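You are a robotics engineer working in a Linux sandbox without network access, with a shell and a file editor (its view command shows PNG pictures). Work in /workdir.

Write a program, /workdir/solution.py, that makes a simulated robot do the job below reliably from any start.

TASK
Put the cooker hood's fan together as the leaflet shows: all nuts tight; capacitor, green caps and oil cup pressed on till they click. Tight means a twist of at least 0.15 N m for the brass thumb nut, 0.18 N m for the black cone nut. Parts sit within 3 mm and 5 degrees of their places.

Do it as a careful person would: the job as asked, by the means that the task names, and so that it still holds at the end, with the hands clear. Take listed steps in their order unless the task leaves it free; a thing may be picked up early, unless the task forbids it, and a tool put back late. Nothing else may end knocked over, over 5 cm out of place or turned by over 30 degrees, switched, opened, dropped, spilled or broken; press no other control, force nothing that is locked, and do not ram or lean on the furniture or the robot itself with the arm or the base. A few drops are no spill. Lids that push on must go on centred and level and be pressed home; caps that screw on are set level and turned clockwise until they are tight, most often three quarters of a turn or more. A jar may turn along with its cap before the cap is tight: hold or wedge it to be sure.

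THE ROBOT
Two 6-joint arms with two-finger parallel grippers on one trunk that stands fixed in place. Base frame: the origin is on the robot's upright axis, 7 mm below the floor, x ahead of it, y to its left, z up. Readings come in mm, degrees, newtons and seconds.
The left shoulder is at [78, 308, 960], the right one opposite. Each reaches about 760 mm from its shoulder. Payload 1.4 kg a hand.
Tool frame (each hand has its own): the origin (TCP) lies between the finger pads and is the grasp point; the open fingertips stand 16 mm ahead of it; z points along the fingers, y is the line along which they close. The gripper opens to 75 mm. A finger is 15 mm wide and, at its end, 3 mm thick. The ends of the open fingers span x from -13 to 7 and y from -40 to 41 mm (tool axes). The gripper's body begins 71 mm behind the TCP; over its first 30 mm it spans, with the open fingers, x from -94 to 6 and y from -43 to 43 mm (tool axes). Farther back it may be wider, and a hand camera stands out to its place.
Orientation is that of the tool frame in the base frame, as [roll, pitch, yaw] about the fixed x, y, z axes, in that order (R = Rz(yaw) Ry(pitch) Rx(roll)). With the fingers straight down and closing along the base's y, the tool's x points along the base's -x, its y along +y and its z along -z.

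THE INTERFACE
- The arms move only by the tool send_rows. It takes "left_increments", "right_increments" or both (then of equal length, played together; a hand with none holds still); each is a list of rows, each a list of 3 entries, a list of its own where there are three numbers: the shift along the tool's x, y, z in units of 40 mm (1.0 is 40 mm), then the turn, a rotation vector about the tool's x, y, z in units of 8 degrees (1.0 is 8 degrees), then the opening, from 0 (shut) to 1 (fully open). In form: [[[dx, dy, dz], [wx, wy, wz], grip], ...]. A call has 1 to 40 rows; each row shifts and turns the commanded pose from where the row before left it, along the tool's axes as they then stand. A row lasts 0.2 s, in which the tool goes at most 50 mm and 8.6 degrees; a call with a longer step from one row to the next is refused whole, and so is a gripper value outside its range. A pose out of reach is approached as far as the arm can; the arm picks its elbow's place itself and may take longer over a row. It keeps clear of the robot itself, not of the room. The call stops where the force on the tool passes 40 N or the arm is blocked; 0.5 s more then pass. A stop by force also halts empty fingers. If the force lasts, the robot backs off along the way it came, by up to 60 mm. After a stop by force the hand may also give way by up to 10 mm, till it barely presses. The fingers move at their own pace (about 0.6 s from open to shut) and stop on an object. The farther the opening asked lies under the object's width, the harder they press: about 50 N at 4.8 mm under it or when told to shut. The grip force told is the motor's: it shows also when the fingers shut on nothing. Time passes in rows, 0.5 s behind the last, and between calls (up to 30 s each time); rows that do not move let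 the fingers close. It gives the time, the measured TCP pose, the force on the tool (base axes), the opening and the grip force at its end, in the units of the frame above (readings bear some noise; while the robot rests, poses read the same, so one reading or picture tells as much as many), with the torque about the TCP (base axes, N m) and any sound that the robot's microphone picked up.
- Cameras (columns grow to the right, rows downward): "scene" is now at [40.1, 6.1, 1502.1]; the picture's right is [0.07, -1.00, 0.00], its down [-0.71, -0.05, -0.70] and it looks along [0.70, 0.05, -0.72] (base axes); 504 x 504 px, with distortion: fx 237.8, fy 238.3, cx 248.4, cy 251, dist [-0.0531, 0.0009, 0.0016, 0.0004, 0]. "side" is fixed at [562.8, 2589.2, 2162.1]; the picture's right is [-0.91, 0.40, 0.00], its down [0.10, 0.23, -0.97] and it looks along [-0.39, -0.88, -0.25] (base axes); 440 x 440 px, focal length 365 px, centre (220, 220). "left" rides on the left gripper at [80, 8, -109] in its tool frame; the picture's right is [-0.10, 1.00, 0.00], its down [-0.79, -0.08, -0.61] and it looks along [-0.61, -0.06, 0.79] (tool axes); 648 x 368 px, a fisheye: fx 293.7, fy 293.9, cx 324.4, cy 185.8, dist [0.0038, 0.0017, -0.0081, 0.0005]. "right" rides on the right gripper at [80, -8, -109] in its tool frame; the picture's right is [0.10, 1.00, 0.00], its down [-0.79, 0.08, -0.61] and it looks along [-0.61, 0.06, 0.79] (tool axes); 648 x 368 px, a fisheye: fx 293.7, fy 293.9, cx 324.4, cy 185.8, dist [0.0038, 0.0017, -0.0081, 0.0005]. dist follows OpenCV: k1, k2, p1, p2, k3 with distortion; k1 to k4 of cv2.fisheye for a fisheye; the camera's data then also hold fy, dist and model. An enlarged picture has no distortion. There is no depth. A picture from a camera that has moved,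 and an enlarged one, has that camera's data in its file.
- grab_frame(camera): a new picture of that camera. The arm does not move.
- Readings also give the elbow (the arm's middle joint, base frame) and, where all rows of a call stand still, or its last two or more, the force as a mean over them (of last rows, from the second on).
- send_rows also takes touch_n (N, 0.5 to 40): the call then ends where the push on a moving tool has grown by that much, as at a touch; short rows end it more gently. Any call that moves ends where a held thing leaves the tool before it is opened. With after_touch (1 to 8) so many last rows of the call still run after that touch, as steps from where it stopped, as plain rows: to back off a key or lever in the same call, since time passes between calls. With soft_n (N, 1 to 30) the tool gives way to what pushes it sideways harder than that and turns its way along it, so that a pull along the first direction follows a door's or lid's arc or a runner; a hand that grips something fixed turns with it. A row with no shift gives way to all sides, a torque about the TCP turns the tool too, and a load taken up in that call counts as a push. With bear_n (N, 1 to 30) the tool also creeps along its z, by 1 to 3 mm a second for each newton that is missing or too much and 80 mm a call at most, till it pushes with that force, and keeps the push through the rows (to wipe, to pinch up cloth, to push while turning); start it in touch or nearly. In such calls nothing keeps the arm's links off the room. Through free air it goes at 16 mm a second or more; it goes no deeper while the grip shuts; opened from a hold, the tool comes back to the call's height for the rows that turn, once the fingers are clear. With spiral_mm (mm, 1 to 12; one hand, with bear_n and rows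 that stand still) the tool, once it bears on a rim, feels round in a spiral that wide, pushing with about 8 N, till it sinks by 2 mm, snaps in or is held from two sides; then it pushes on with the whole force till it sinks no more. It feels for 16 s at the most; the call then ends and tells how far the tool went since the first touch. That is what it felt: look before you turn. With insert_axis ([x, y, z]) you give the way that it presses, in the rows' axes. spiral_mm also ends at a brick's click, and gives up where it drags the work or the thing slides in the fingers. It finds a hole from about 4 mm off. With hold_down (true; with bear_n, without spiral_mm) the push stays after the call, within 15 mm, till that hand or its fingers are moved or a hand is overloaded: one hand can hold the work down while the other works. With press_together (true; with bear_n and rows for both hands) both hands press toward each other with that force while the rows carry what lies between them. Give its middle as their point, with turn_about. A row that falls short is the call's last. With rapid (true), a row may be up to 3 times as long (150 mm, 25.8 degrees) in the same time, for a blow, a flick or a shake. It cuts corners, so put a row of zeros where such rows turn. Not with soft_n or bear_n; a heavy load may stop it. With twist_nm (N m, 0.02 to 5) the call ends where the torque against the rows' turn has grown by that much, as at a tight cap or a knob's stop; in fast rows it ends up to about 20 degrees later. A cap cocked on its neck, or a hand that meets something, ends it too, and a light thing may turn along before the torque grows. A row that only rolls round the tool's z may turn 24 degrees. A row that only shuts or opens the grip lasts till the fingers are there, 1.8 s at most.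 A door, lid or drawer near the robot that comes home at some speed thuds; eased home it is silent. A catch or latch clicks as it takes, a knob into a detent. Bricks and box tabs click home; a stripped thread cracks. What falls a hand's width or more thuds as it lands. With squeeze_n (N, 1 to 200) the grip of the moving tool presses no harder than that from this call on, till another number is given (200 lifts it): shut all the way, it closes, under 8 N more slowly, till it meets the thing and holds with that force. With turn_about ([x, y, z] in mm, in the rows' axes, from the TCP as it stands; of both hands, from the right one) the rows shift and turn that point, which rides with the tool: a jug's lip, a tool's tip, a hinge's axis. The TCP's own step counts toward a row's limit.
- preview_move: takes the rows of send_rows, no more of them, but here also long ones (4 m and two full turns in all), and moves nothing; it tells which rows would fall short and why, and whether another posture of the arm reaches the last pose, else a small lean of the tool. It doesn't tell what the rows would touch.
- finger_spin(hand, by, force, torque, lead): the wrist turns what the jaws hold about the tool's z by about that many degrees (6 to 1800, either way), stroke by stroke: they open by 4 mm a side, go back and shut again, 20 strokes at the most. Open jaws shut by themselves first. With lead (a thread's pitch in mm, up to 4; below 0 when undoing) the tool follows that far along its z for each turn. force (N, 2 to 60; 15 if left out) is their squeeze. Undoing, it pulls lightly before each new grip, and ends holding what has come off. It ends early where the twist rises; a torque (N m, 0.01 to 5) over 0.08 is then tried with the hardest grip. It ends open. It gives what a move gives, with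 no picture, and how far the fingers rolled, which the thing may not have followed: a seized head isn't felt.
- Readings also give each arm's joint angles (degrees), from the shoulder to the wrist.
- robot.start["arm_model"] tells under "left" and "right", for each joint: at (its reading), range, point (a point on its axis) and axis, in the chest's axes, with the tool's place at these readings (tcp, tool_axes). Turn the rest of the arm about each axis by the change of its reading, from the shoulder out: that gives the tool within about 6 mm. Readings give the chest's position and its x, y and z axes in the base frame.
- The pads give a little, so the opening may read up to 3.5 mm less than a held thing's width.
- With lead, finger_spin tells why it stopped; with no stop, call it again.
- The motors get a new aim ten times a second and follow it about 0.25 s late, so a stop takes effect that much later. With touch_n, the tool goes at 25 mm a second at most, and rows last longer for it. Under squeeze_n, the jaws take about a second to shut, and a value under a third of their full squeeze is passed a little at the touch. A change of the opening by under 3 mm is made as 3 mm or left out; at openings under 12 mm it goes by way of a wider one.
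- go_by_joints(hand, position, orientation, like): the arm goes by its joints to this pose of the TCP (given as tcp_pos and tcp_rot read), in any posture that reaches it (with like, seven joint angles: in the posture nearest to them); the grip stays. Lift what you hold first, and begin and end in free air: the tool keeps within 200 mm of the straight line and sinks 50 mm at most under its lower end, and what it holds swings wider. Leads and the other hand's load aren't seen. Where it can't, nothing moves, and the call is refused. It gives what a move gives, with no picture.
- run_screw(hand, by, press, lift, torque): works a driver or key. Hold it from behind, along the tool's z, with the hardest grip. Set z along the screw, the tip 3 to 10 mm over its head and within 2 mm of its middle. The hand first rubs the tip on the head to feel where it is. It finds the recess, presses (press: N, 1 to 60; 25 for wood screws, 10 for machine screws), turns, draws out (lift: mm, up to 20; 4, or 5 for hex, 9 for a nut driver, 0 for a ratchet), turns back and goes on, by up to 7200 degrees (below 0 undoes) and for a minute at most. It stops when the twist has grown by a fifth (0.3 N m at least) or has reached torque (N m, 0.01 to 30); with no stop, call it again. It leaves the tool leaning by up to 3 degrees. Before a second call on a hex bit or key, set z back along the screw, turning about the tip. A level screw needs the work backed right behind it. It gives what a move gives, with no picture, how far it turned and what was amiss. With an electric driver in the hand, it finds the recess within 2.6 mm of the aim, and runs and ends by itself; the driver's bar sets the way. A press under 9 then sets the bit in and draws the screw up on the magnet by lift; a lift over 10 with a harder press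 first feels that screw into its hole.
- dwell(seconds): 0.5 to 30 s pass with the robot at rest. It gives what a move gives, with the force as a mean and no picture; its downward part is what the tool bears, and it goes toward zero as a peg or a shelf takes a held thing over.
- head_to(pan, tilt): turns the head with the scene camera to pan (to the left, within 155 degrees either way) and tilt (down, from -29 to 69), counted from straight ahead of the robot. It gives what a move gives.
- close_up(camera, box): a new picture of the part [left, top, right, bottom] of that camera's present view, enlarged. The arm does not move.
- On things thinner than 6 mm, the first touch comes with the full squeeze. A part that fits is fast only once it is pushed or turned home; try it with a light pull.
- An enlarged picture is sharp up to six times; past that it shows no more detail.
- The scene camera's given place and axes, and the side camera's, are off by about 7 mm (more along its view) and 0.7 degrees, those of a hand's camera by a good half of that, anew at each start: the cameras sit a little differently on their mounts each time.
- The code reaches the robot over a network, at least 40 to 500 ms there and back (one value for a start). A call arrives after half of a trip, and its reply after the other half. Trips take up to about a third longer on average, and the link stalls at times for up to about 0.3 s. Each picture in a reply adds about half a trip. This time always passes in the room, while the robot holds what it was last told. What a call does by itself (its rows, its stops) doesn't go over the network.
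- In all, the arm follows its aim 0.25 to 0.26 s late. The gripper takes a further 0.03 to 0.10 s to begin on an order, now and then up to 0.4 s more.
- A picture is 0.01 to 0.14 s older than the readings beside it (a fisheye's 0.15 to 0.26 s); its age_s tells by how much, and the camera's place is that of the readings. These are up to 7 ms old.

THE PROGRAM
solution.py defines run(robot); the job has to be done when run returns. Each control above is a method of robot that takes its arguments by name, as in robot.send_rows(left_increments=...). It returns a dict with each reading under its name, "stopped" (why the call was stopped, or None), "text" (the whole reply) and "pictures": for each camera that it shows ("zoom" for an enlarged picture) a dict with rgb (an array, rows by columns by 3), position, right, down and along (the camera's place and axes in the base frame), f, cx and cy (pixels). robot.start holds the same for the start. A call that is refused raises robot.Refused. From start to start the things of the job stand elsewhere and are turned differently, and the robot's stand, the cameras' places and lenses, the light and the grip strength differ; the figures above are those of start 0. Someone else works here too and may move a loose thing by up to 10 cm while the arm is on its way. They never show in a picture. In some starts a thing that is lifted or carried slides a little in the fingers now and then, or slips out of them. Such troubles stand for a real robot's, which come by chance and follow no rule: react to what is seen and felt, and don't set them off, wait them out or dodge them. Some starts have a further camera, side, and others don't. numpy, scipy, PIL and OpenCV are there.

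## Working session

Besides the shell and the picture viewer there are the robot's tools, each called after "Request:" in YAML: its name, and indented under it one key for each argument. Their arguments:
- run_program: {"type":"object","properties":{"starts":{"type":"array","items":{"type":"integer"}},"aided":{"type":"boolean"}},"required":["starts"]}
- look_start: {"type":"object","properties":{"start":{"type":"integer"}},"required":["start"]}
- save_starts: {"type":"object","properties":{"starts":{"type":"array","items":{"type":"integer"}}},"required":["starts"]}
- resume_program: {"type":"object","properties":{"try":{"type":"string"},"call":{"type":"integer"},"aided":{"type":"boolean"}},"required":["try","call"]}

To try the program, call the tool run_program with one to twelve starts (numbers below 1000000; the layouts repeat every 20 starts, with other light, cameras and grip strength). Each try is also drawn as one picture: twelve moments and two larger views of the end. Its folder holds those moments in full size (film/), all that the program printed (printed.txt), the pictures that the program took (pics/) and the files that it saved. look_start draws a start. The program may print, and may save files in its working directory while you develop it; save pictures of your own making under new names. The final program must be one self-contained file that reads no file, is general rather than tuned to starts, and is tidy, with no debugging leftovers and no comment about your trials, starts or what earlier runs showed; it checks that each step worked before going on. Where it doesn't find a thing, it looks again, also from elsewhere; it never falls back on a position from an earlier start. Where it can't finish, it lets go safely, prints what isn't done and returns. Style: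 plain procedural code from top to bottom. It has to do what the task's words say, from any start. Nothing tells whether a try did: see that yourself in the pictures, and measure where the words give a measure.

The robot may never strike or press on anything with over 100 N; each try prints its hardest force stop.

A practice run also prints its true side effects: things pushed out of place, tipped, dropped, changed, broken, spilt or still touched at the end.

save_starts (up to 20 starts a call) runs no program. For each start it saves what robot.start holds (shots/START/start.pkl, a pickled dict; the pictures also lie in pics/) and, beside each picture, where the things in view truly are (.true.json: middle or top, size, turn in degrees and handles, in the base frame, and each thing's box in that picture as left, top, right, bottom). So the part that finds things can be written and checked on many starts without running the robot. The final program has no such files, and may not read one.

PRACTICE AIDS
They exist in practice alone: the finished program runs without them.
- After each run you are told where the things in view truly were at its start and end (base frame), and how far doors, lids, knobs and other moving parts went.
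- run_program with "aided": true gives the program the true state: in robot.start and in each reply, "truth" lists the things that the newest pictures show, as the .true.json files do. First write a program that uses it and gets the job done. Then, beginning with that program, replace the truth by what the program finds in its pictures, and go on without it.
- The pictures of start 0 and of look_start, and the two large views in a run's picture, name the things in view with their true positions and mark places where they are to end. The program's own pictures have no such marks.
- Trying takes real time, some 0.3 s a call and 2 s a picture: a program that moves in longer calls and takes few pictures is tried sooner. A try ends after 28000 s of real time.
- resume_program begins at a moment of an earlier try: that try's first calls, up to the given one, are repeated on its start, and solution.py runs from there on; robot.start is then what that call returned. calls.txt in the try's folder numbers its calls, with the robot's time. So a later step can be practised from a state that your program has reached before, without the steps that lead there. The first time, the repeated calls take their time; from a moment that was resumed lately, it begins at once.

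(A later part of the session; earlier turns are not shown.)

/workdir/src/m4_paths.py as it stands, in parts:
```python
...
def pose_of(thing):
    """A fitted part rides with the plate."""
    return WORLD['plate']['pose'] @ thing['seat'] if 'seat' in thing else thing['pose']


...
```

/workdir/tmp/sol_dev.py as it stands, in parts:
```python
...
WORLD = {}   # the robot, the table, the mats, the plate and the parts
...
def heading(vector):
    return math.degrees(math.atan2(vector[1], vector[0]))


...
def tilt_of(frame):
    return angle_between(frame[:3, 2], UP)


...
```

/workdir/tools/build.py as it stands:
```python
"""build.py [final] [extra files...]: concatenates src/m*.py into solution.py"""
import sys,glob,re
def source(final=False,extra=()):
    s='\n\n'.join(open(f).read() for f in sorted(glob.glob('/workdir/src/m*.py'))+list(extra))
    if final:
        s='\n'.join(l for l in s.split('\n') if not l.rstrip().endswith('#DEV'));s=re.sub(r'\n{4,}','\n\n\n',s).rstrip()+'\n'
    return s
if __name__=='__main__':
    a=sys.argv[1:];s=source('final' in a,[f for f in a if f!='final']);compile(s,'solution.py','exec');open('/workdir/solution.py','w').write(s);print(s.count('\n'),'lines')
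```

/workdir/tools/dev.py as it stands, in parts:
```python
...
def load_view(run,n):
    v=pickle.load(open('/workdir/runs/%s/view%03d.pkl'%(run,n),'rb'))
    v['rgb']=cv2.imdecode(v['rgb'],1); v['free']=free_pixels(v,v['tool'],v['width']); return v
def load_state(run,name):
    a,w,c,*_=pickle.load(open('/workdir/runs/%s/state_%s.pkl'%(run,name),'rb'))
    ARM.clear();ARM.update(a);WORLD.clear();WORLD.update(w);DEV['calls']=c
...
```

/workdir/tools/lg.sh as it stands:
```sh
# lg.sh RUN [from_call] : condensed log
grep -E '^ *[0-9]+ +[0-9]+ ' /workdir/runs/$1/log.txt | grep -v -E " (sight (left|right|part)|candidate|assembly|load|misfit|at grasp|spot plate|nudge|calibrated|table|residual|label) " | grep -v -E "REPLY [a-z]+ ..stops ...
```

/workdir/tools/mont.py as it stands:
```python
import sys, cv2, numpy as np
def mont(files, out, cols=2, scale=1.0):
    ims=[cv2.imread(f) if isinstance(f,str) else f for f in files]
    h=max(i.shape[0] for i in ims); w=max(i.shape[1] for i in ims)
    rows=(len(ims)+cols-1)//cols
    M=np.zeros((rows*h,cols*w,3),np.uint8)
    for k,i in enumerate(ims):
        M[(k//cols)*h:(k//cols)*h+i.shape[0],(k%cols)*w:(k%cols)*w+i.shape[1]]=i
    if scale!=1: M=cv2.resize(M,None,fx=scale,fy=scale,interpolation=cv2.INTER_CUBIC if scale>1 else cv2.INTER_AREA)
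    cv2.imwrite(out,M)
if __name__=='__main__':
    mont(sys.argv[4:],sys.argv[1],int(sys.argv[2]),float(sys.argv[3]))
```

```bash
cd /workdir && sh tools/lg.sh 034_start113 865 930; cat tools/dev.py; ls runs/034_start113/film; python3 tools/mont.py /tmp/m.jpg 4 0.6 runs/034_start113/v246.jpg runs/034_start113/v247.jpg runs/034_start113/v248.jpg runs/034_start113/v249.jpg; ls runs/034_start113/v24*.jpg
```

```text
866 REPLY right ['stops so far: 1, the hardest at 306 N', 'stopped in row 7 (right hand): the force on the tool passed its limit at 306 N (the readings are from after the
874 inspect impeller right 248 0.14 8.69 [-7.35 0.05 7.96]
882 inspect impeller right 252 0.44 7.0 [-4.34 2.28 2.69]
890 inspect impeller right 256 0.56 6.18 [-3.56 -0.03 1.81]
890 PLAN impeller (31, 'right', (180, 42, 0), -60) {'left': 3, 'right': 0} 94.09
890 PICK right impeller (180, 42, 0) [660.98 -278.6 752.79]
901 closed impeller 21.7 24
903 weight 1.05 [-0.07 -0.86 -0.38 -0.39 -0.04 -0.03] [0. -0.42 -0.26 -0.66 0.06 -0.01]
903 STATE held903 cpu 94.66
911 lined up 0 1.18 [-0.18 -1.46 -2.05 0.53 -0.14 -0. ]
917 lined up 1 0.31 [-0.31 0.03 -1.76 0.88 -0.08 -0. ]
919 LANDED impeller 265 [-0.71 0.21 7.73 1.23 -0.68 -0. ] [-0.1 -0.9 0.2]
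921 bear 5 [0.2 -0.4 5.7] [0.92 -1.01 27.75 0.35 -0.04 -0. ] 21.7
926 SEAT impeller 267 0.75 [-0.15 0.06 69.6 ] 0.2
926 STATE 9 cpu 96.25
926 ==== STEP 10 cone nut
928 inspect cone nut right 268 0.54 0.56 [-0.66 -0.85 2.25]
928 PLAN cone nut (5, 'right', (330, 18, 0), -210) {'left': 3, 'right': 0} 98.35
928 PICK right cone nut (330, 18, 0) [525.84 -512.96 752.94]
"""from dev import *  -> all of the program's modules + helpers to load runs"""
import sys,os,glob,pickle,json
sys.path.insert(0,'/workdir/tools')
from build import source
from mont import mont
open('/workdir/tmp/sol_dev.py','w').write(source())
exec(compile(source(),'/workdir/tmp/sol_dev.py','exec'),globals())
DEV['save']=False; DEV['log']=sys.stdout
def load_view(run,n):
    v=pickle.load(open('/workdir/runs/%s/view%03d.pkl'%(run,n),'rb'))
    v['rgb']=cv2.imdecode(v['rgb'],1); v['free']=free_pixels(v,v['tool'],v['width']); return v
def load_state(run,name):
    a,w,c,*_=pickle.load(open('/workdir/runs/%s/state_%s.pkl'%(run,name),'rb'))
    ARM.clear();ARM.update(a);WORLD.clear();WORLD.update(w);DEV['calls']=c
def recalibrated(v):
    v['tool']=tool_at(v['hand'],v['q']);v['camera']=v['tool']@camera_mount(v['hand'],ARM[v['hand']]['calibration']);v['free']=free_pixels(v,v['tool'],v['width']);return v
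NAMES={'fan back plate':'plate','fan motor':'motor','rubber mount':'rubber mount','white shaft spacer':'spacer','fan impeller':'impeller','fan housing':'housing','grease guard':'grease guard','brass thumb nut':'thumb nut','black cone nut':'cone nut','green push cap':'green cap','black capacitor':'capacitor','brown oil cup':'oil cup'}
def truth(s):
    """true things of start s in the program's own frame: kind, centre, tilt, size"""
    L={}
    for f in glob.glob('/workdir/shots/%d/pics/*.true.json'%s):
        for t in json.load(open(f))['things']:L[t['name'],tuple(t['centre'])]=t
    p=[t for t in L.values() if t['name']=='fan back plate'][0]
    G=WORLD['plate']['pose']@invert(pose(rot_z(p['yaw']),[*p['centre'][:2],p['foot_top_z'][0]]))
    return [(NAMES.get(t['name'],t['name']),apply(G,t['centre']),t['tilt'],t['size']) for t in L.values()]
00_0s.png
01_58s.png
02_122s.png
03_269s.png
04_419s.png
05_646s.png
06_883s.png
07_1088s.png
08_1348s.png
09_1858s.png
10_2301s.png
11_2743s.png
runs/034_start113/v240.jpg
runs/034_start113/v241.jpg
runs/034_start113/v242.jpg
runs/034_start113/v243.jpg
runs/034_start113/v244.jpg
runs/034_start113/v245.jpg
runs/034_start113/v246.jpg
runs/034_start113/v247.jpg
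runs/034_start113/v248.jpg[ WARN:0@0.019] global loadsave.cpp:275 findDecoder imread_('runs/034_start113/v249.jpg'): can't open/read file: check file path/integrity
Traceback (most recent call last):
  File "/workdir/tools/mont.py", line 12, in <module>
    mont(sys.argv[4:],sys.argv[1],int(sys.argv[2]),float(sys.argv[3]))
    ~~~~^^^^^^^^^^^^^^^^^^^^^^^^^^^^^^^^^^^^^^^^^^^^^^^^^^^^^^^^^^^^^^
  File "/workdir/tools/mont.py", line 4, in mont
    h=max(i.shape[0] for i in ims); w=max(i.shape[1] for i in ims)
  File "/workdir/tools/mont.py", line 4, in <genexpr>
    h=max(i.shape[0] for i in ims); w=max(i.shape[1] for i in ims)
          ^^^^^^^
AttributeError: 'NoneType' object has no attribute 'shape'
```

```bash
cd /workdir && cat src/m7_find.py
```

```text
# ------------------------------------------------------------ finding parts

# For each kind: how many there are, its colour, and the height and radius of its coloured patch.
LOOKS = {'housing': (1, 'slate', 100, 78), 'motor': (1, 'blue', 20, 26), 'impeller': (1, 'grey', 15, 62),
         'grease guard': (1, 'grey', 14, 52), 'oil cup': (1, 'brown', 15, 23), 'capacitor': (1, 'grey', 9, 18),
         'cone nut': (1, 'black', 13, 14), 'spacer': (1, 'white', 8, 9), 'thumb nut': (3, 'brass', 11, 11),
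         'rubber mount': (3, 'red', 7, 10), 'green cap': (3, 'green', 9, 8)}
BIG_KINDS = ('housing', 'motor', 'impeller', 'grease guard')
YAW_PERIOD = {'housing': 360, 'motor': 120, 'capacitor': 180}    # all other parts are round
TWO_ENDED = ('rubber mount', 'spacer')


def share_of(views, colour, *heights):
    """For each cell of the grid, the share of the views that see this colour there."""
    total, weights = 0, 1e-7
    for view in views:
        eye, image = view['camera'][:3, 3], likeness(view, colour)
        nearness = 1 / (np.square(GRID[:, :1, 0] - eye[0]) + np.square(GRID[:1, :, 1] - eye[1]) + 200 ** 2)
        total += nearness * np.min([from_above(view, image, height) for height in heights], axis=0)
        weights += nearness * from_above(view, view['free'][::2, ::2], heights[0])
    return total / weights


def span_of(values, least):
    """The range that these coordinates of a filled rectangle cover."""
    edges = np.arange(values.min() - 4, values.max() + 5)
    counts = np.convolve(np.histogram(values, edges)[0], np.ones(3), 'same')
    full = np.flatnonzero(counts > least * np.percentile(counts, 80))
    return edges[full[0]] + 0.5, edges[full[-1]] + 0.5


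def map_table(views):
    """Finds the mats, the table's near edge and the foot of the leaflet."""
    table = WORLD['table']
    cells = np.dstack([GRID, np.full(GRID.shape[:2], table)])
    wood = share_of(views, 'wood', table)
    patches = []
    for colour in ('yellow', 'orange'):
        mask = share_of(views, colour, table + MAT_HEIGHT, table + 3) > 0.15 + 0.5 * wood
        _, labels, stats, _ = cv2.connectedComponentsWithStats(cv2.morphologyEx(np.uint8(mask), cv2.MORPH_OPEN, disc(2)))
        if len(stats) < 2:
            raise RuntimeError('the %s mat was not found' % colour)
        patches.append(cells[labels == 1 + stats[1:, cv2.CC_STAT_AREA].argmax()])
    yaw = (cv2.minAreaRect(np.vstack(patches)[:, :2].astype(np.float32))[2] + 45) % 90 - 45
    bench = pose(rot_z(yaw), WORLD['plate']['pose'][:3, 3])
    spans = np.array([[span_of(values, 0.23) for values in apply(invert(bench), patch).T[:2]] for patch in patches])
    WORLD['mats'] = [(bench @ pose(np.eye(3), np.r_[span.mean(axis=1), 0]), np.r_[np.ptp(span, axis=1) / 2, MAT_HEIGHT])
                     for span in spans]
    right, left = spans[:, 1].min(), spans[:, 1].max()
    depth, across, _ = apply(invert(bench), cells[wood > 0.35]).T
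    edge = span_of(depth[(depth < 0) & (np.abs(across) < 140)], 0.4)[0]
    depth, across, _ = apply(invert(bench), cells[share_of(views, 'grey', table) > 0.35]).T
    feet = [np.percentile(np.r_[depth[(depth > 160) & (np.abs(across - y) < 20)], 330], 3) for y in (-80, 0, 80)]
    foot = np.polyfit((-80, 0, 80), feet, 1)
    ends = span_of(np.r_[across[(np.abs(depth - np.polyval(foot, across) - 35) < 20) & (np.abs(across) < 260)], 0], 0.5)
    leaflet = [(np.polyval(foot, y) + 0.2 * z, y, z) for y in np.linspace(*ends, 24) for z in range(0, 280, 15)]
    sides = [(x, y, z) for x in range(-300, 300, 20) for y in (left + 240, right - 270) for z in range(0, 100, 20)]
    WORLD.update(bench=bench, edge=edge, foot=foot, right=right, left=left, walls=apply(bench, leaflet + sides))
    note('table', yaw, spans.ravel(), WORLD['mats'][0][1], WORLD['mats'][1][1], edge, foot, np.array(ends))  #DEV


def on_bench(point, inset):
    """Whether a point lies in the working area, by this much."""
    depth, across, _ = apply(invert(WORLD['bench']), point)
    far = np.polyval(WORLD['foot'], across) - 8 if abs(across) < 270 else WORLD['foot'][1] + 90
    return (WORLD['edge'] + inset < depth < far - inset
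            and WORLD['right'] - 170 + inset < across < WORLD['left'] + 170 - inset)


def levels_near(point, radius):
    """The heights of the table, the mats or the plate within a radius of a point."""
    points = point + radius * np.vstack([circle(2, 1), np.zeros(3)])
    heights = np.zeros(len(points))
    for frame, corner in slabs():
        heights[(np.abs(apply(invert(frame), points)) < corner)[:, :2].all(axis=1)] = corner[2]
    return WORLD['table'] + np.unique(heights)


def resting_turns(kind, leaning):
    """The ways in which a part may stand or lie, and also lean if it is at a mat's edge."""
    if kind in BIG_KINDS:
        yaws = [rot_z(yaw) for yaw in range(0, YAW_PERIOD.get(kind, 1), 6)]
        return yaws + [rot_z(yaw) @ rot_x(7) @ rot_z(-yaw) for yaw in range(0, 360, 60) if leaning]
    if kind == 'capacitor':
        return [rot_z(yaw) @ rot_x(tilt) for yaw in range(0, 180, 10) for tilt in (0, 90)]
    rings = [(0, 360), (90, 22.5), (180, 360)] + [(28, 45), (152, 45)] * leaning
    return [rot_z(yaw) @ rot_x(tilt) for tilt, step in rings for yaw in np.arange(0, 360, step)
            if tilt < 90 or kind not in TWO_ENDED or tilt + yaw / 180 < 91]


def resting_height(kind, turn):
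    """How high a part's middle is over what it rests on."""
    return -((SHAPES[kind]['skin'] - SHAPES[kind]['centre']) @ turn[2]).min()


def locate(view, kind, middle, sway, blockers):
    """Finds how a part lies whose middle is within some sway mm of this point."""
    model, centre, eye = model_of(kind), SHAPES[kind]['centre'], view['camera'][:3, 3]
    size = SHAPES[kind]['size'] * view['focal'] / length(middle - eye)
    widths = [width for width in (7, 5, 3.5, 2.5, 1.7, 1.2, 1) if width < max(2, size / 12)]
    levels = levels_near(middle, SHAPES[kind]['size'] + sway)
    lean = 4 if kind in BIG_KINDS else 12
    cases = [(level, False, spread(sway, sway, 1, 0.6, 0.6, 12)) for level in levels]
    cases.append((levels[0], True, spread(sway, sway, 3, lean, lean, 12)))
    fits = []
    for level, leaning, doubt in cases:
        guesses = []
        for turn in resting_turns(kind, leaning):
            point = eye + (middle - eye) * (level + resting_height(kind, turn) - eye[2]) / (middle - eye)[2]
            guesses.append(align(view, model, pose(turn, point - turn @ centre), doubt, blockers))
        for guess, _ in sorted(guesses, key=lambda guess: -guess[1])[:4]:
            found = fit(view, model, guess, doubt, blockers, guess, widths)
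            beneath = levels_near(apply(found['pose'], centre), SHAPES[kind]['girth'] + 3 if leaning else 2)
            likely = len(beneath) > 1 if leaning else level in beneath
            fits.append((found['support'] * (0.92 if leaning else 1) * (1 if likely else 0.7), found))
    return max(fits, key=lambda item: item[0])[1]


def clear_views(views, point, radius, blockers):
    """The views that show a ball in space best, the nearest first."""
    ball = point + radius * np.vstack([np.eye(3), -np.eye(3)[:2], np.zeros(3)])

    def cost(view):
        hidden = ~is_free(view, project(view, ball))
        for shape, at in blockers:
            hidden |= hidden_by(shape, at, ball, view['camera'][:3, 3])
        return length(point - view['camera'][:3, 3]) + 150 * hidden.sum()

    return sorted([view for view in views if is_free(view, project(view, ball)).sum() > 2], key=cost)


def is_taken(point):
    """Whether a known part lies there."""
    return any(length((point - middle_of(part))[:2]) < LOOKS[part['kind']][3] + 4
               or np.hypot(*(apply(pose_of(part), SHAPES[part['kind']]['skin']) - point).T[:2]).min() < 9.5 * (part['kind'] == 'motor')
               for part in things(WORLD['plate']))


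def candidates(views, kind):
    """Places where a patch of this kind's colour and size shows, the clearest first."""
    _, colour, height, radius = LOOKS[kind]
    share = share_of(views, colour, WORLD['table'] + 6 + height).astype(np.float32)
    kernels = [disc(round(radius * scale / GRID_STEP)) for scale in (1, 1.8)]
    inner, outer = [cv2.filter2D(share, -1, kernel / kernel.sum()) for kernel in kernels]
    evidence = inner - (1.2 if colour == 'grey' else 1) * outer
    peaks = np.argwhere((evidence > 0.07) & (evidence >= cv2.dilate(evidence, np.ones((radius + 1,) * 2, np.uint8))))
    places = [(evidence[tuple(cell)], np.r_[GRID[tuple(cell)], WORLD['table'] + 6 + height]) for cell in peaks]
    places.sort(key=lambda place: -place[0])
    return [(strength, point) for strength, point in places if on_bench(point, 0) and not is_taken(point)]


def examine(views, kind, point):
    """Fits a part at a candidate's place in the best view, and scores it in the next ones too."""
    blockers = [(SHAPES[thing['kind']], pose_of(thing)) for thing in things() if thing['kind'] in BIG_KINDS]
    views = clear_views(views, point, LOOKS[kind][3], blockers)[:3]
    if not views:
        return None, 0.0
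    middle = np.r_[point[:2], WORLD['table'] + 8 + SHAPES[kind]['centre'][2]] if kind in BIG_KINDS else point
    found = locate(views[0], kind, middle, 3 + LOOKS[kind][3] / 6, blockers)
    scores = [found['score']]
    for view in views[1:]:
        found = fit(view, model_of(kind), found['pose'], found['doubt'] + spread(1.5, 1.5, 1.5, 1, 1, 1), blockers,
                    widths=(2.5, 1.5, 1))
        scores.append(found['score'])
    for view in views:
        view.pop('gradients', None)
    DEV['examined'] = views[-1], scores  #DEV
    return {'kind': kind, 'pose': found['pose']}, np.mean(scores)


def find_parts(views, kind):
    """Adds the parts of a kind that are not yet known and that these views show."""
    missing = LOOKS[kind][0] - sum(part['kind'] == kind for part in WORLD['parts'])
    if not missing:
        return
    finds = []
    for strength, point in candidates(views, kind)[:missing + 2]:
        part, score = examine(views, kind, point)
        note('candidate', kind, point.round(), strength, score, part and tilt_of(part['pose']))  #DEV
        if score > 0.42 and score + strength > 0.6:
            finds.append((score + strength, part))
    for _, part in sorted(finds, key=lambda find: -find[0]):
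        if missing and not is_taken(part['pose'][:3, 3]):
            WORLD['parts'].append(part)
            missing -= 1


def survey(roll):
    """Pictures of the table from high above, with the wrists rolled sideways by this much."""
    plate, views = WORLD['plate']['pose'][:3, 3], []
    for hand in ('right', 'left'):
        park()
        ends = [-SIDE[hand] * heading(point - shoulder(hand)) for point in (plate, (400, plate[1] + SIDE[hand] * 500, 0))]
        for reach, count in (((-25, 112, 82), 3), ((10, 75, 82), 4), ((38, 44, 82), 4)):
            for slew in np.linspace(*ends, count):
                swing_to(hand, [slew + 0.8 * roll, *reach, 90 + roll, 0])
                views.append(take_view(hand, (FISHEYE_CENTRE[0], 0), 150))
            ends.reverse()
    return views


def take_stock(views):
    for kind in LOOKS:
        find_parts(views, kind)


def go_and_look(hand, point, distance, *but):
    """Brings the hand's camera to a clear view of a point, from about this far."""
    points, blockers = obstacles(), blockers_for(hand, *but)
    ball = point + 12 * np.vstack([np.eye(3), -np.eye(3)[:2]])

    def cost(q):
        eye = (tool_at(hand, q) @ CAMERA_MOUNT[hand])[:3, 3]
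        hidden = sum(hidden_by(shape, at, ball, eye).sum() for shape, at in blockers)
        return length(eye - point) + 60 * hidden + 2 * abs(angle_between(eye - point, UP) - 38) + 0.3 * abs(q[5])

    options = [q for q in viewpoints(hand, point, distance, distance + 170, 40)
               if clearance(tool_at(hand, q), 75, points) > 24]
    return any(travel(hand, q) for q in sorted(options, key=cost)[:3])


def read_label(view, frame):
    """Turns a lying capacitor's frame so that its top is the end that the print lies nearer to."""
    face = np.sign(frame[2, 1])
    x, z = np.meshgrid(*[np.arange(-14.5, 14.6, 0.25)] * 2)
    pixels = project(view, apply(frame, np.dstack([x, np.full(x.shape, 9 * face), z + 17])))
    image = cv2.remap(view['rgb'].mean(axis=2), pixels.astype(np.float32), None, cv2.INTER_LINEAR)
    ink = cv2.morphologyEx(cv2.GaussianBlur(image, (0, 0), 1.5), cv2.MORPH_TOPHAT, disc(9))
    ink = ink > 0.5 * np.percentile(ink, 97)
    offset = np.array([x[ink].mean(), z[ink].mean()])
    note('label', offset, ink.mean())  #DEV
    quarter = round(math.degrees(math.atan2(*offset)) / 90)
    return frame @ turned_about(np.eye(4), SHAPES['capacitor']['centre'], rot_y(90 * quarter))


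def inspect(part):
    """Takes a close look at how a loose part lies, and tells whether it is still there."""
    kind, middle = part['kind'], middle_of(part)
    size = SHAPES[kind]['size']
    hand = min(SIDE, key=lambda hand: reach_to(hand, part))
    go_and_look(hand, middle, 150 + 1.5 * size, part)
    view, blockers = photograph(hand, middle, 1.1 * size + 22), blockers_for(hand, part)
    found = locate(view, kind, middle, 5, blockers)
    if kind == 'capacitor' and abs(found['pose'][2, 1]) > 0.7:
        frame = read_label(view, found['pose'])
        found = fit(view, model_of(kind), frame, found['doubt'] + spread(1, 1, 0.5, 1, 1, 1), blockers, frame, (7, 4, 2, 1))
    note('inspect', kind, hand, view['n'], found['score'], tilt_of(found['pose']), middle_of({'kind': kind, 'pose': found['pose']}) - middle)  #DEV
    show(view, 'inspect %.2f' % found['score'], (model_of(kind), found['pose'], blockers))  #DEV
    part['pose'], part['doubt'] = found['pose'], found['doubt']
    if found['score'] > 0.5:
        return True
    look_again(hand, part)
    return False


def look_again(hand, part):
    """Forgets where a part was, and looks for it round that place."""
    middle = middle_of(part)
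    WORLD['parts'] = [other for other in WORLD['parts'] if other is not part]
    views = []
    for offset in (-50, 0, 50):
        point = np.array([middle[0], middle[1] + offset, WORLD['table']])
        go_and_look(hand, point, 330)
        views.append(photograph(hand, point, 190))
    take_stock(views)
```

```bash
cd /workdir && python3 tools/mont.py /tmp/m.jpg 3 0.7 runs/034_start113/v246.jpg runs/034_start113/v247.jpg runs/034_start113/v248.jpg; grep -E "^ *[0-9]+ +86[1-7] " runs/034_start113/log.txt | cut -c1-200
```

```text
1753  861 assembly 245 0.47 [ 0.6   0.16 -0.12  0.01  0.04  0.03]
1753  861 SEAT spacer 245 0.87 [-0.11 -0.88 58.16] 0.08
1753  861 STATE 8 cpu 87.52
1753  861 ==== STEP 9 impeller
1759  863 inspect impeller right 246 0.67 0.3 [-0.39 -0.95  1.14]
1759  863 PLAN impeller (np.float64(8.75784061558155), 'right', (0, 12, 0), 120) {'left': np.float64(3.105867614987566), 'right': np.float64(0.11127148710462657)} 89.2
1759  863 PICK right impeller (0, 12, 0) [ 554.01 -299.11  752.25]
1764  865 sight part 247 0.68 [ 0.4   0.43  0.61  0.14 -0.01 -1.39]
1767  866 REPLY right ['stops so far: 1, the hardest at 306 N', 'stopped in row 7 (right hand): the force on the tool passed its limit at 306 N (the readings are from after the stop); the commanded po
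```

View /tmp/m.jpg

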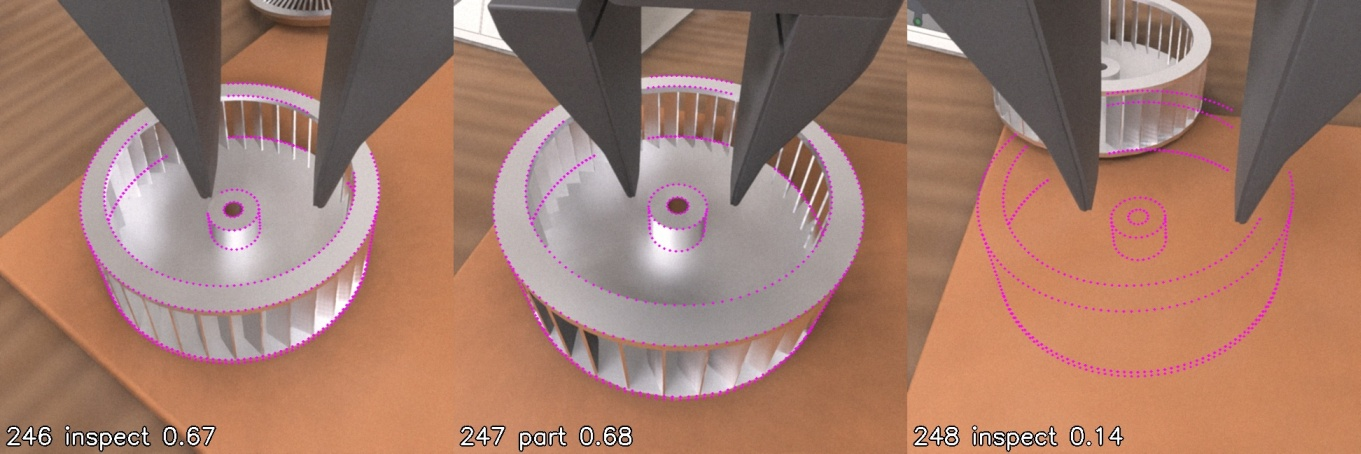

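```bash
cd /workdir && for s in 100 101 102 103 104 105 110 111 113 114 115 119; do echo "== $s"; grep -E " (inspect|sight part) " runs/034_start$s/log.txt | sed -E 's/ +/ /g' | python3 -c "
import sys,re
for l in sys.stdin:
    m=re.search(r'(?:left|right|part) (\d+) ([\d.]+) ',l)
    if float(m.group(2))<0.52: print(l.strip()[:110])
" | head -12; cat runs/034_start$s/printed.txt | cut -c1-200; done; python3 - <<'EOF'
import sys; sys.path.insert(0,'/workdir/tools')
from dev import *
load_state('034_start113','8')
for n in (246,247,248):
    v=load_view('034_start113',n); print(n,v['q'].round(1),v['tool'][:3,3].round(1),v['width'])
EOF
```

```text
== 100
FAILED ')
                                                                                                 ^^^^^^^^^^^^^^^^^^^^^^^^^^^^
Exception: dev limit

== 101
411 254 sight part 92 0.17 [-0.19 -0.31 -0.1 0.04 0.13 1.95]
508 321 inspect thumb nut left 115 0.5 0.1 [1.67 1.05 0.02]
825 431 inspect thumb nut left 137 0.51 0.46 [ 2.84 -1.79 -0.05]
2040 994 sight part 295 0.38 [-2.11 0.32 2.29 0.19 -2.26 6.62]
The fan is put together.
== 102
FAILED ')
                                                                                                 ^^^^^^^^^^^^^^^^^^^^^^^^^^^^
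Exception: dev limit

== 103
469 311 inspect rubber mount left 106 0.04 87.83 [ 79.55 -57.14 -91.28]
514 338 sight part 114 0.06 [-0.82 1.18 0.08 -0.24 -0.14 1.03]
642 431 inspect rubber mount left 140 0.14 22.73 [-1.35 -1. 3.1 ]
659 441 sight part 145 0.03 [-1.6 -0.22 0.38 -0.07 -0.26 2.72]
665 445 sight part 147 0.03 [-0.24 -0.7 0.03 -0.03 0.32 -0.2 ]
673 449 sight part 149 0.03 [-0.31 -0.45 -0.08 0.05 -0.29 0.28]
680 453 sight part 151 0.03 [-0.21 0.07 0.42 -0.03 -0.04 0.63]
688 457 sight part 153 0.03 [-0.17 1.35 -0.29 -0.38 0.15 0.6 ]
697 461 sight part 155 0.03 [-0.32 0.66 -0.7 0.06 0.26 -1.08]
706 465 sight part 157 0.03 [ 0.22 0.1 -0.18 -0.03 -0.11 -0.45]
713 469 sight part 159 0.03 [ 0.42 0.46 -0.3 0.05 0.08 3. ]
722 473 sight part 161 0.02 [ 0.05 -0.08 -0.29 -0.05 -0.08 -0.49]
Stopped, as a rubber mount could not be put on. Not done: rubber mount, rubber mount, motor, thumb nut, thumb nut, thumb nut, spacer, impeller, cone nut, housing, green cap, green cap, green cap, grea
== 104
FAILED ')
                                                                                                 ^^^^^^^^^^^^^^^^^^^^^^^^^^^^
Exception: dev limit

== 105
246 115 sight part 49 0.41 [ 0.63 -1.33 0.37 -0.02 -0.9 -0.5 ]
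903 515 inspect thumb nut left 172 0.51 10.11 [ 0.13 -1.23 4.62]
910 517 sight part 173 0.03 [ 0.05 -0.45 1.08 -0.57 0.25 3.02]
916 519 inspect thumb nut left 174 0.03 90.33 [10.54 12.56 -0.24]
941 533 sight part 180 0.5 [ 0.24 -0.12 -0.22 -0.51 0.18 -2.45]
1326 658 inspect thumb nut left 202 0.47 1.18 [-0.53 0.76 0.68]
1776 826 sight part 237 0.51 [ 0.14 -0.11 -0.16 -0.21 -0.09 1.34]
1793 835 inspect thumb nut left 238 0.03 86.23 [1.77 1.57 0.75]
2768 1249 sight part 338 0.42 [-0.45 3.64 1.81 -2.97 -1.54 -4.13]
3339 1616 inspect oil cup right 440 0.48 13.31 [ 2.08 -0. -0.12]
3357 1624 inspect oil cup right 444 0.34 92.16 [-2.55 -1.37 -2.54]
3371 1632 inspect oil cup right 448 0.35 20.95 [-1.07 -0.64 0.93]
FAILED ')
                                                                                                 ^^^^^^^^^^^^^^^^^^^^^^^^^^^^
Exception: dev limit

== 110
1288 586 sight part 172 0.16 [-0.06 2.4 0.06 -0.42 0.08 3.02]
1303 591 sight part 174 0.51 [-0.85 -2.97 -0.12 -0.35 0.03 0.53]
2516 1019 inspect housing left 273 0.31 10.57 [ 60.24 2.82 -32.11]
The fan is put together.
== 111
FAILED ')
                                                                                                 ^^^^^^^^^^^^^^^^^^^^^^^^^^^^
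Exception: dev limit

== 113
1121 620 sight part 194 0.51 [-1.34 -0.71 0.46 -0.37 1. 2.75]
1778 874 inspect impeller right 248 0.14 8.69 [-7.35 0.05 7.96]
1793 882 inspect impeller right 252 0.44 7.0 [-4.34 2.28 2.69]
2360 1188 inspect green cap left 340 0.48 89.31 [-2.12 -1.54 0.08]
2488 1267 inspect green cap left 366 0.5 89.93 [-0.4 0.57 0.28]
2518 1281 inspect green cap left 373 0.49 89.89 [-0.23 -1.43 0.37]
2665 1363 inspect green cap left 405 0.51 90.81 [-1.27 1.25 0.57]
Stopped, as a green cap could not be put on. Not done: green cap, grease guard, oil cup.
== 114
286 164 inspect capacitor right 70 0.42 93.34 [ 1.07 3.97 -0.75]
639 437 sight part 158 0.48 [ -1.23 -2.89 1.44 0.21 -0.55 -12.98]
1237 661 inspect thumb nut left 206 0.51 0.53 [1.91 1.25 1.71]
2238 1189 sight part 359 0.42 [ 0.98 -3.5 -1.77 1.24 -0.42 -3.15]
2461 1365 inspect oil cup right 410 0.37 92.27 [-4.13 -0.08 0.07]
2473 1373 inspect oil cup right 414 0.41 22.97 [-2.43 -0.98 2.96]
2486 1381 inspect oil cup right 418 0.37 22.73 [-2.44 -1.86 1.35]
2499 1389 inspect oil cup right 422 0.31 27.4 [-1.85 -0.39 -0.09]
2511 1397 inspect oil cup right 426 0.34 90.77 [-3.25 -1.2 1.42]
2525 1405 inspect oil cup right 430 0.39 21.73 [-0.72 -2.91 -0.04]
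2539 1413 inspect oil cup right 434 0.37 22.48 [ 0.02 0.26 -0.67]
2552 1421 inspect oil cup right 438 0.36 23.15 [-3.76 -0.82 2.8 ]
Stopped, as a oil cup could not be put on. Not done: oil cup.
== 115
FAILED ')
                                                                                                 ^^^^^^^^^^^^^^^^^^^^^^^^^^^^
Exception: dev limit

== 119
FAILED ')
                                                                                                 ^^^^^^^^^^^^^^^^^^^^^^^^^^^^
Exception: dev limit

246 [ 3.  40.4 72.7 60.5 95.8 64.3] [ 505.  -249.4  877.7] 25.9
247 [-0.7 57.6 59.9 51.  89.1 -4.7] [ 548.8 -300.3  799.1] 36.0
248 [ 0.  41.9 69.4 62.3 93.   5.2] [ 486.5 -298.4  882. ] 36.0
```

```bash
cd /workdir && sh tools/lg.sh 034_start103 291 345 | cut -c1-150; python3 tools/mont.py /tmp/m.jpg 4 0.55 $(ls runs/034_start103/v10[0-7].jpg)
```

```text
291 SEAT capacitor 100 0.89 [88.84 -85.35 11.62] 0.82
291 STATE 0 cpu 35.56
291 ==== STEP 1 rubber mount
294 inspect rubber mount left 101 0.89 90.19 [1. -0.45 0.38]
294 PLAN rubber mount None {'left': 3, 'right': 3} 36.69
294 PICK left rubber mount (180, 96, 1) [305.49 133.27 752.72]
299 closed rubber mount 11.0 12.0
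301 SET DOWN left [381.57 397.09 761.79] 90.0
304 REPLY left ['stops so far: 1, the hardest at 42 N', 'stopped in row 15 (left hand): the force on the tool passed its limit at 42 N (the readings a
306 REPLY left ['stops so far: 2, the hardest at 44 N', 'stopped in row 14 (left hand): the force on the tool passed its limit at 44 N (the readings a
308 REPLY left ['heard: thud, thud', 'stops so far: 2, the hardest at 44 N']
309 REPLY left ['heard: thud, thud, thud', 'stops so far: 2, the hardest at 44 N']
311 inspect rubber mount left 106 0.04 87.83 [79.55 -57.14 -91.28]
319 inspect rubber mount left 110 0.77 0.22 [0.39 0.56 0.36]
319 PLAN rubber mount (15, 'left', (285, 18, 0), -240) {'left': 3, 'right': 3} 40.93
319 PICK left rubber mount (285, 18, 0) [430.9 467.44 742.17]
332 closed rubber mount 0.0 20
336 inspect rubber mount left 113 0.91 0.21 [-0.3 0.8 -0.02]
336 PLAN rubber mount (13, 'left', (60, 18, 0), -15) {'left': 3, 'right': 3} 42.57
336 PICK left rubber mount (60, 18, 0) [429.9 467.84 743.33]
340 inspect rubber mount left 115 0.76 0.25 [0.15 -0.13 0.12]
340 PLAN rubber mount (13, 'left', (285, 18, 0), -240) {'left': 3, 'right': 3} 44.02
340 PICK left rubber mount (285, 18, 0) [430.06 467.73 743.45]
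```

```bash
cd /workdir && grep -E "^ *[0-9]+ +(29[4-9]|30[0-9]) " runs/034_start103/log.txt | cut -c1-200; sed -n '294,312p' runs/034_start103/calls.txt | tr '\n' ';'; python3 - <<'EOF'
import sys; sys.path.insert(0,'/workdir/tools')
from dev import *
load_state('034_start103','0')
for n in range(101,107):
    v=load_view('034_start103',n); print(n,v['q'].round(1),v['tool'][:3,3].round(1),v['width'])
for p in WORLD['parts']: print(p['kind'],pose_of(p)[:3,3].round(),round(tilt_of(pose_of(p))),round(heading(pose_of(p)[:3,0])))
print(WORLD['plate']['pose'][:3,3],WORLD['table'])
EOF
```

```text
 437  294 inspect rubber mount left 101 0.89 90.19 [ 1.   -0.45  0.38]
 437  294 PLAN rubber mount None {'left': np.float64(3.112244061739083), 'right': np.float64(3.097725433892242)} 36.69
 437  294 PICK left rubber mount (180, 96, 1) [305.49 133.27 752.72]
 442  296 sight part 102 0.9 [ 0.21  0.    0.27  0.   -0.03  0.14]
 444  298 sight part 103 0.9 [ 0.22 -0.08 -0.02 -0.    0.02  0.13]
 444  298 at grasp [-0.43 -0.45 -0.25  0.1  -0.14 -0.08]
 446  299 closed rubber mount 11.0 12.0
 446  300 load 104 0.64 [ 0.23  0.    0.43 -0.21 -0.    0.37]
 448  301 SET DOWN left [381.57 397.09 761.79] 90.0
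 454  303 load 105 0.83 [-0.07 -0.09  0.15  0.02 -0.   -0.03]
 458  304 REPLY left ['stops so far: 1, the hardest at 42 N', 'stopped in row 15 (left hand): the force on the tool passed its limit at 42 N (the readings are from after the stop); the commanded pose 
 462  306 REPLY left ['stops so far: 2, the hardest at 44 N', 'stopped in row 14 (left hand): the force on the tool passed its limit at 44 N (the readings are from after the stop); the commanded pose 
 463  308 REPLY left ['heard: thud, thud', 'stops so far: 2, the hardest at 44 N']
 465  309 REPLY left ['heard: thud, thud, thud', 'stops so far: 2, the hardest at 44 N']
294 436.9 s close_up;295 441.6 s send_rows;296 441.7 s close_up;297 443.9 s send_rows;298 444.0 s close_up;299 446.2 s send_rows;300 446.3 s close_up;301 448.4 s send_rows;302 453.9 s send_rows;303 454.0 s close_up;304 457.6 s send_rows;305 458.3 s go_by_joints;306 461.5 s send_rows;307 462.3 s go_by_joints;308 463.4 s send_rows;309 465.4 s send_rows;310 469.0 s send_rows;311 469.1 s close_up;312 471.8 s send_rows;101 [ 23.4  19.2 119.6  35.1  73.4 -33.3] [329.9 160.6 821.5] 29.6
102 [ 35.8  23.  121.2  33.   82.5 -45.2] [309.6 137.6 796.1] 23.8
103 [ 35.8  26.9 122.9  26.4  82.5 -44.8] [312.3 135.2 770.6] 23.8
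104 [ 35.7  26.9 122.9  26.5  82.5 -44.8] [312.4 135.6 770.8] 11.0
105 [-19.6  23.  108.   58.9  85.6  25.8] [316.3 360.2 859.2] 10.8
106 [-21.7 -10.1 131.8  43.5  69.9 -46.7] [295.1 367.2 900.1] 23.0
housing [511. 326. 753.] 0 -88
motor [ 376. -265.  752.] 0 54
impeller [ 583. -254.  752.] 0 1
grease guard [ 677. -459.  746.] 5 -2
oil cup [ 325. -437.  750.] 16 -49
capacitor [342. -88. 753.] 0 -86
cone nut [ 408. -518.  750.] 28 -127
spacer [ 575. -344.  752.] 0 0
thumb nut [384. 484. 742.] 0 0
thumb nut [321. 348. 752.] 1 5
thumb nut [340. 277. 753.] 0 -6
rubber mount [431. 467. 742.] 0 0
rubber mount [491. 134. 751.] 0 0
rubber mount [304. 134. 752.] 90 94
green cap [337. 225. 752.] 0 0
green cap [355. 176. 752.] 0 0
green cap [601. 178. 752.] 0 0
[421.22   7.14 741.88] 741.8076421323037
```

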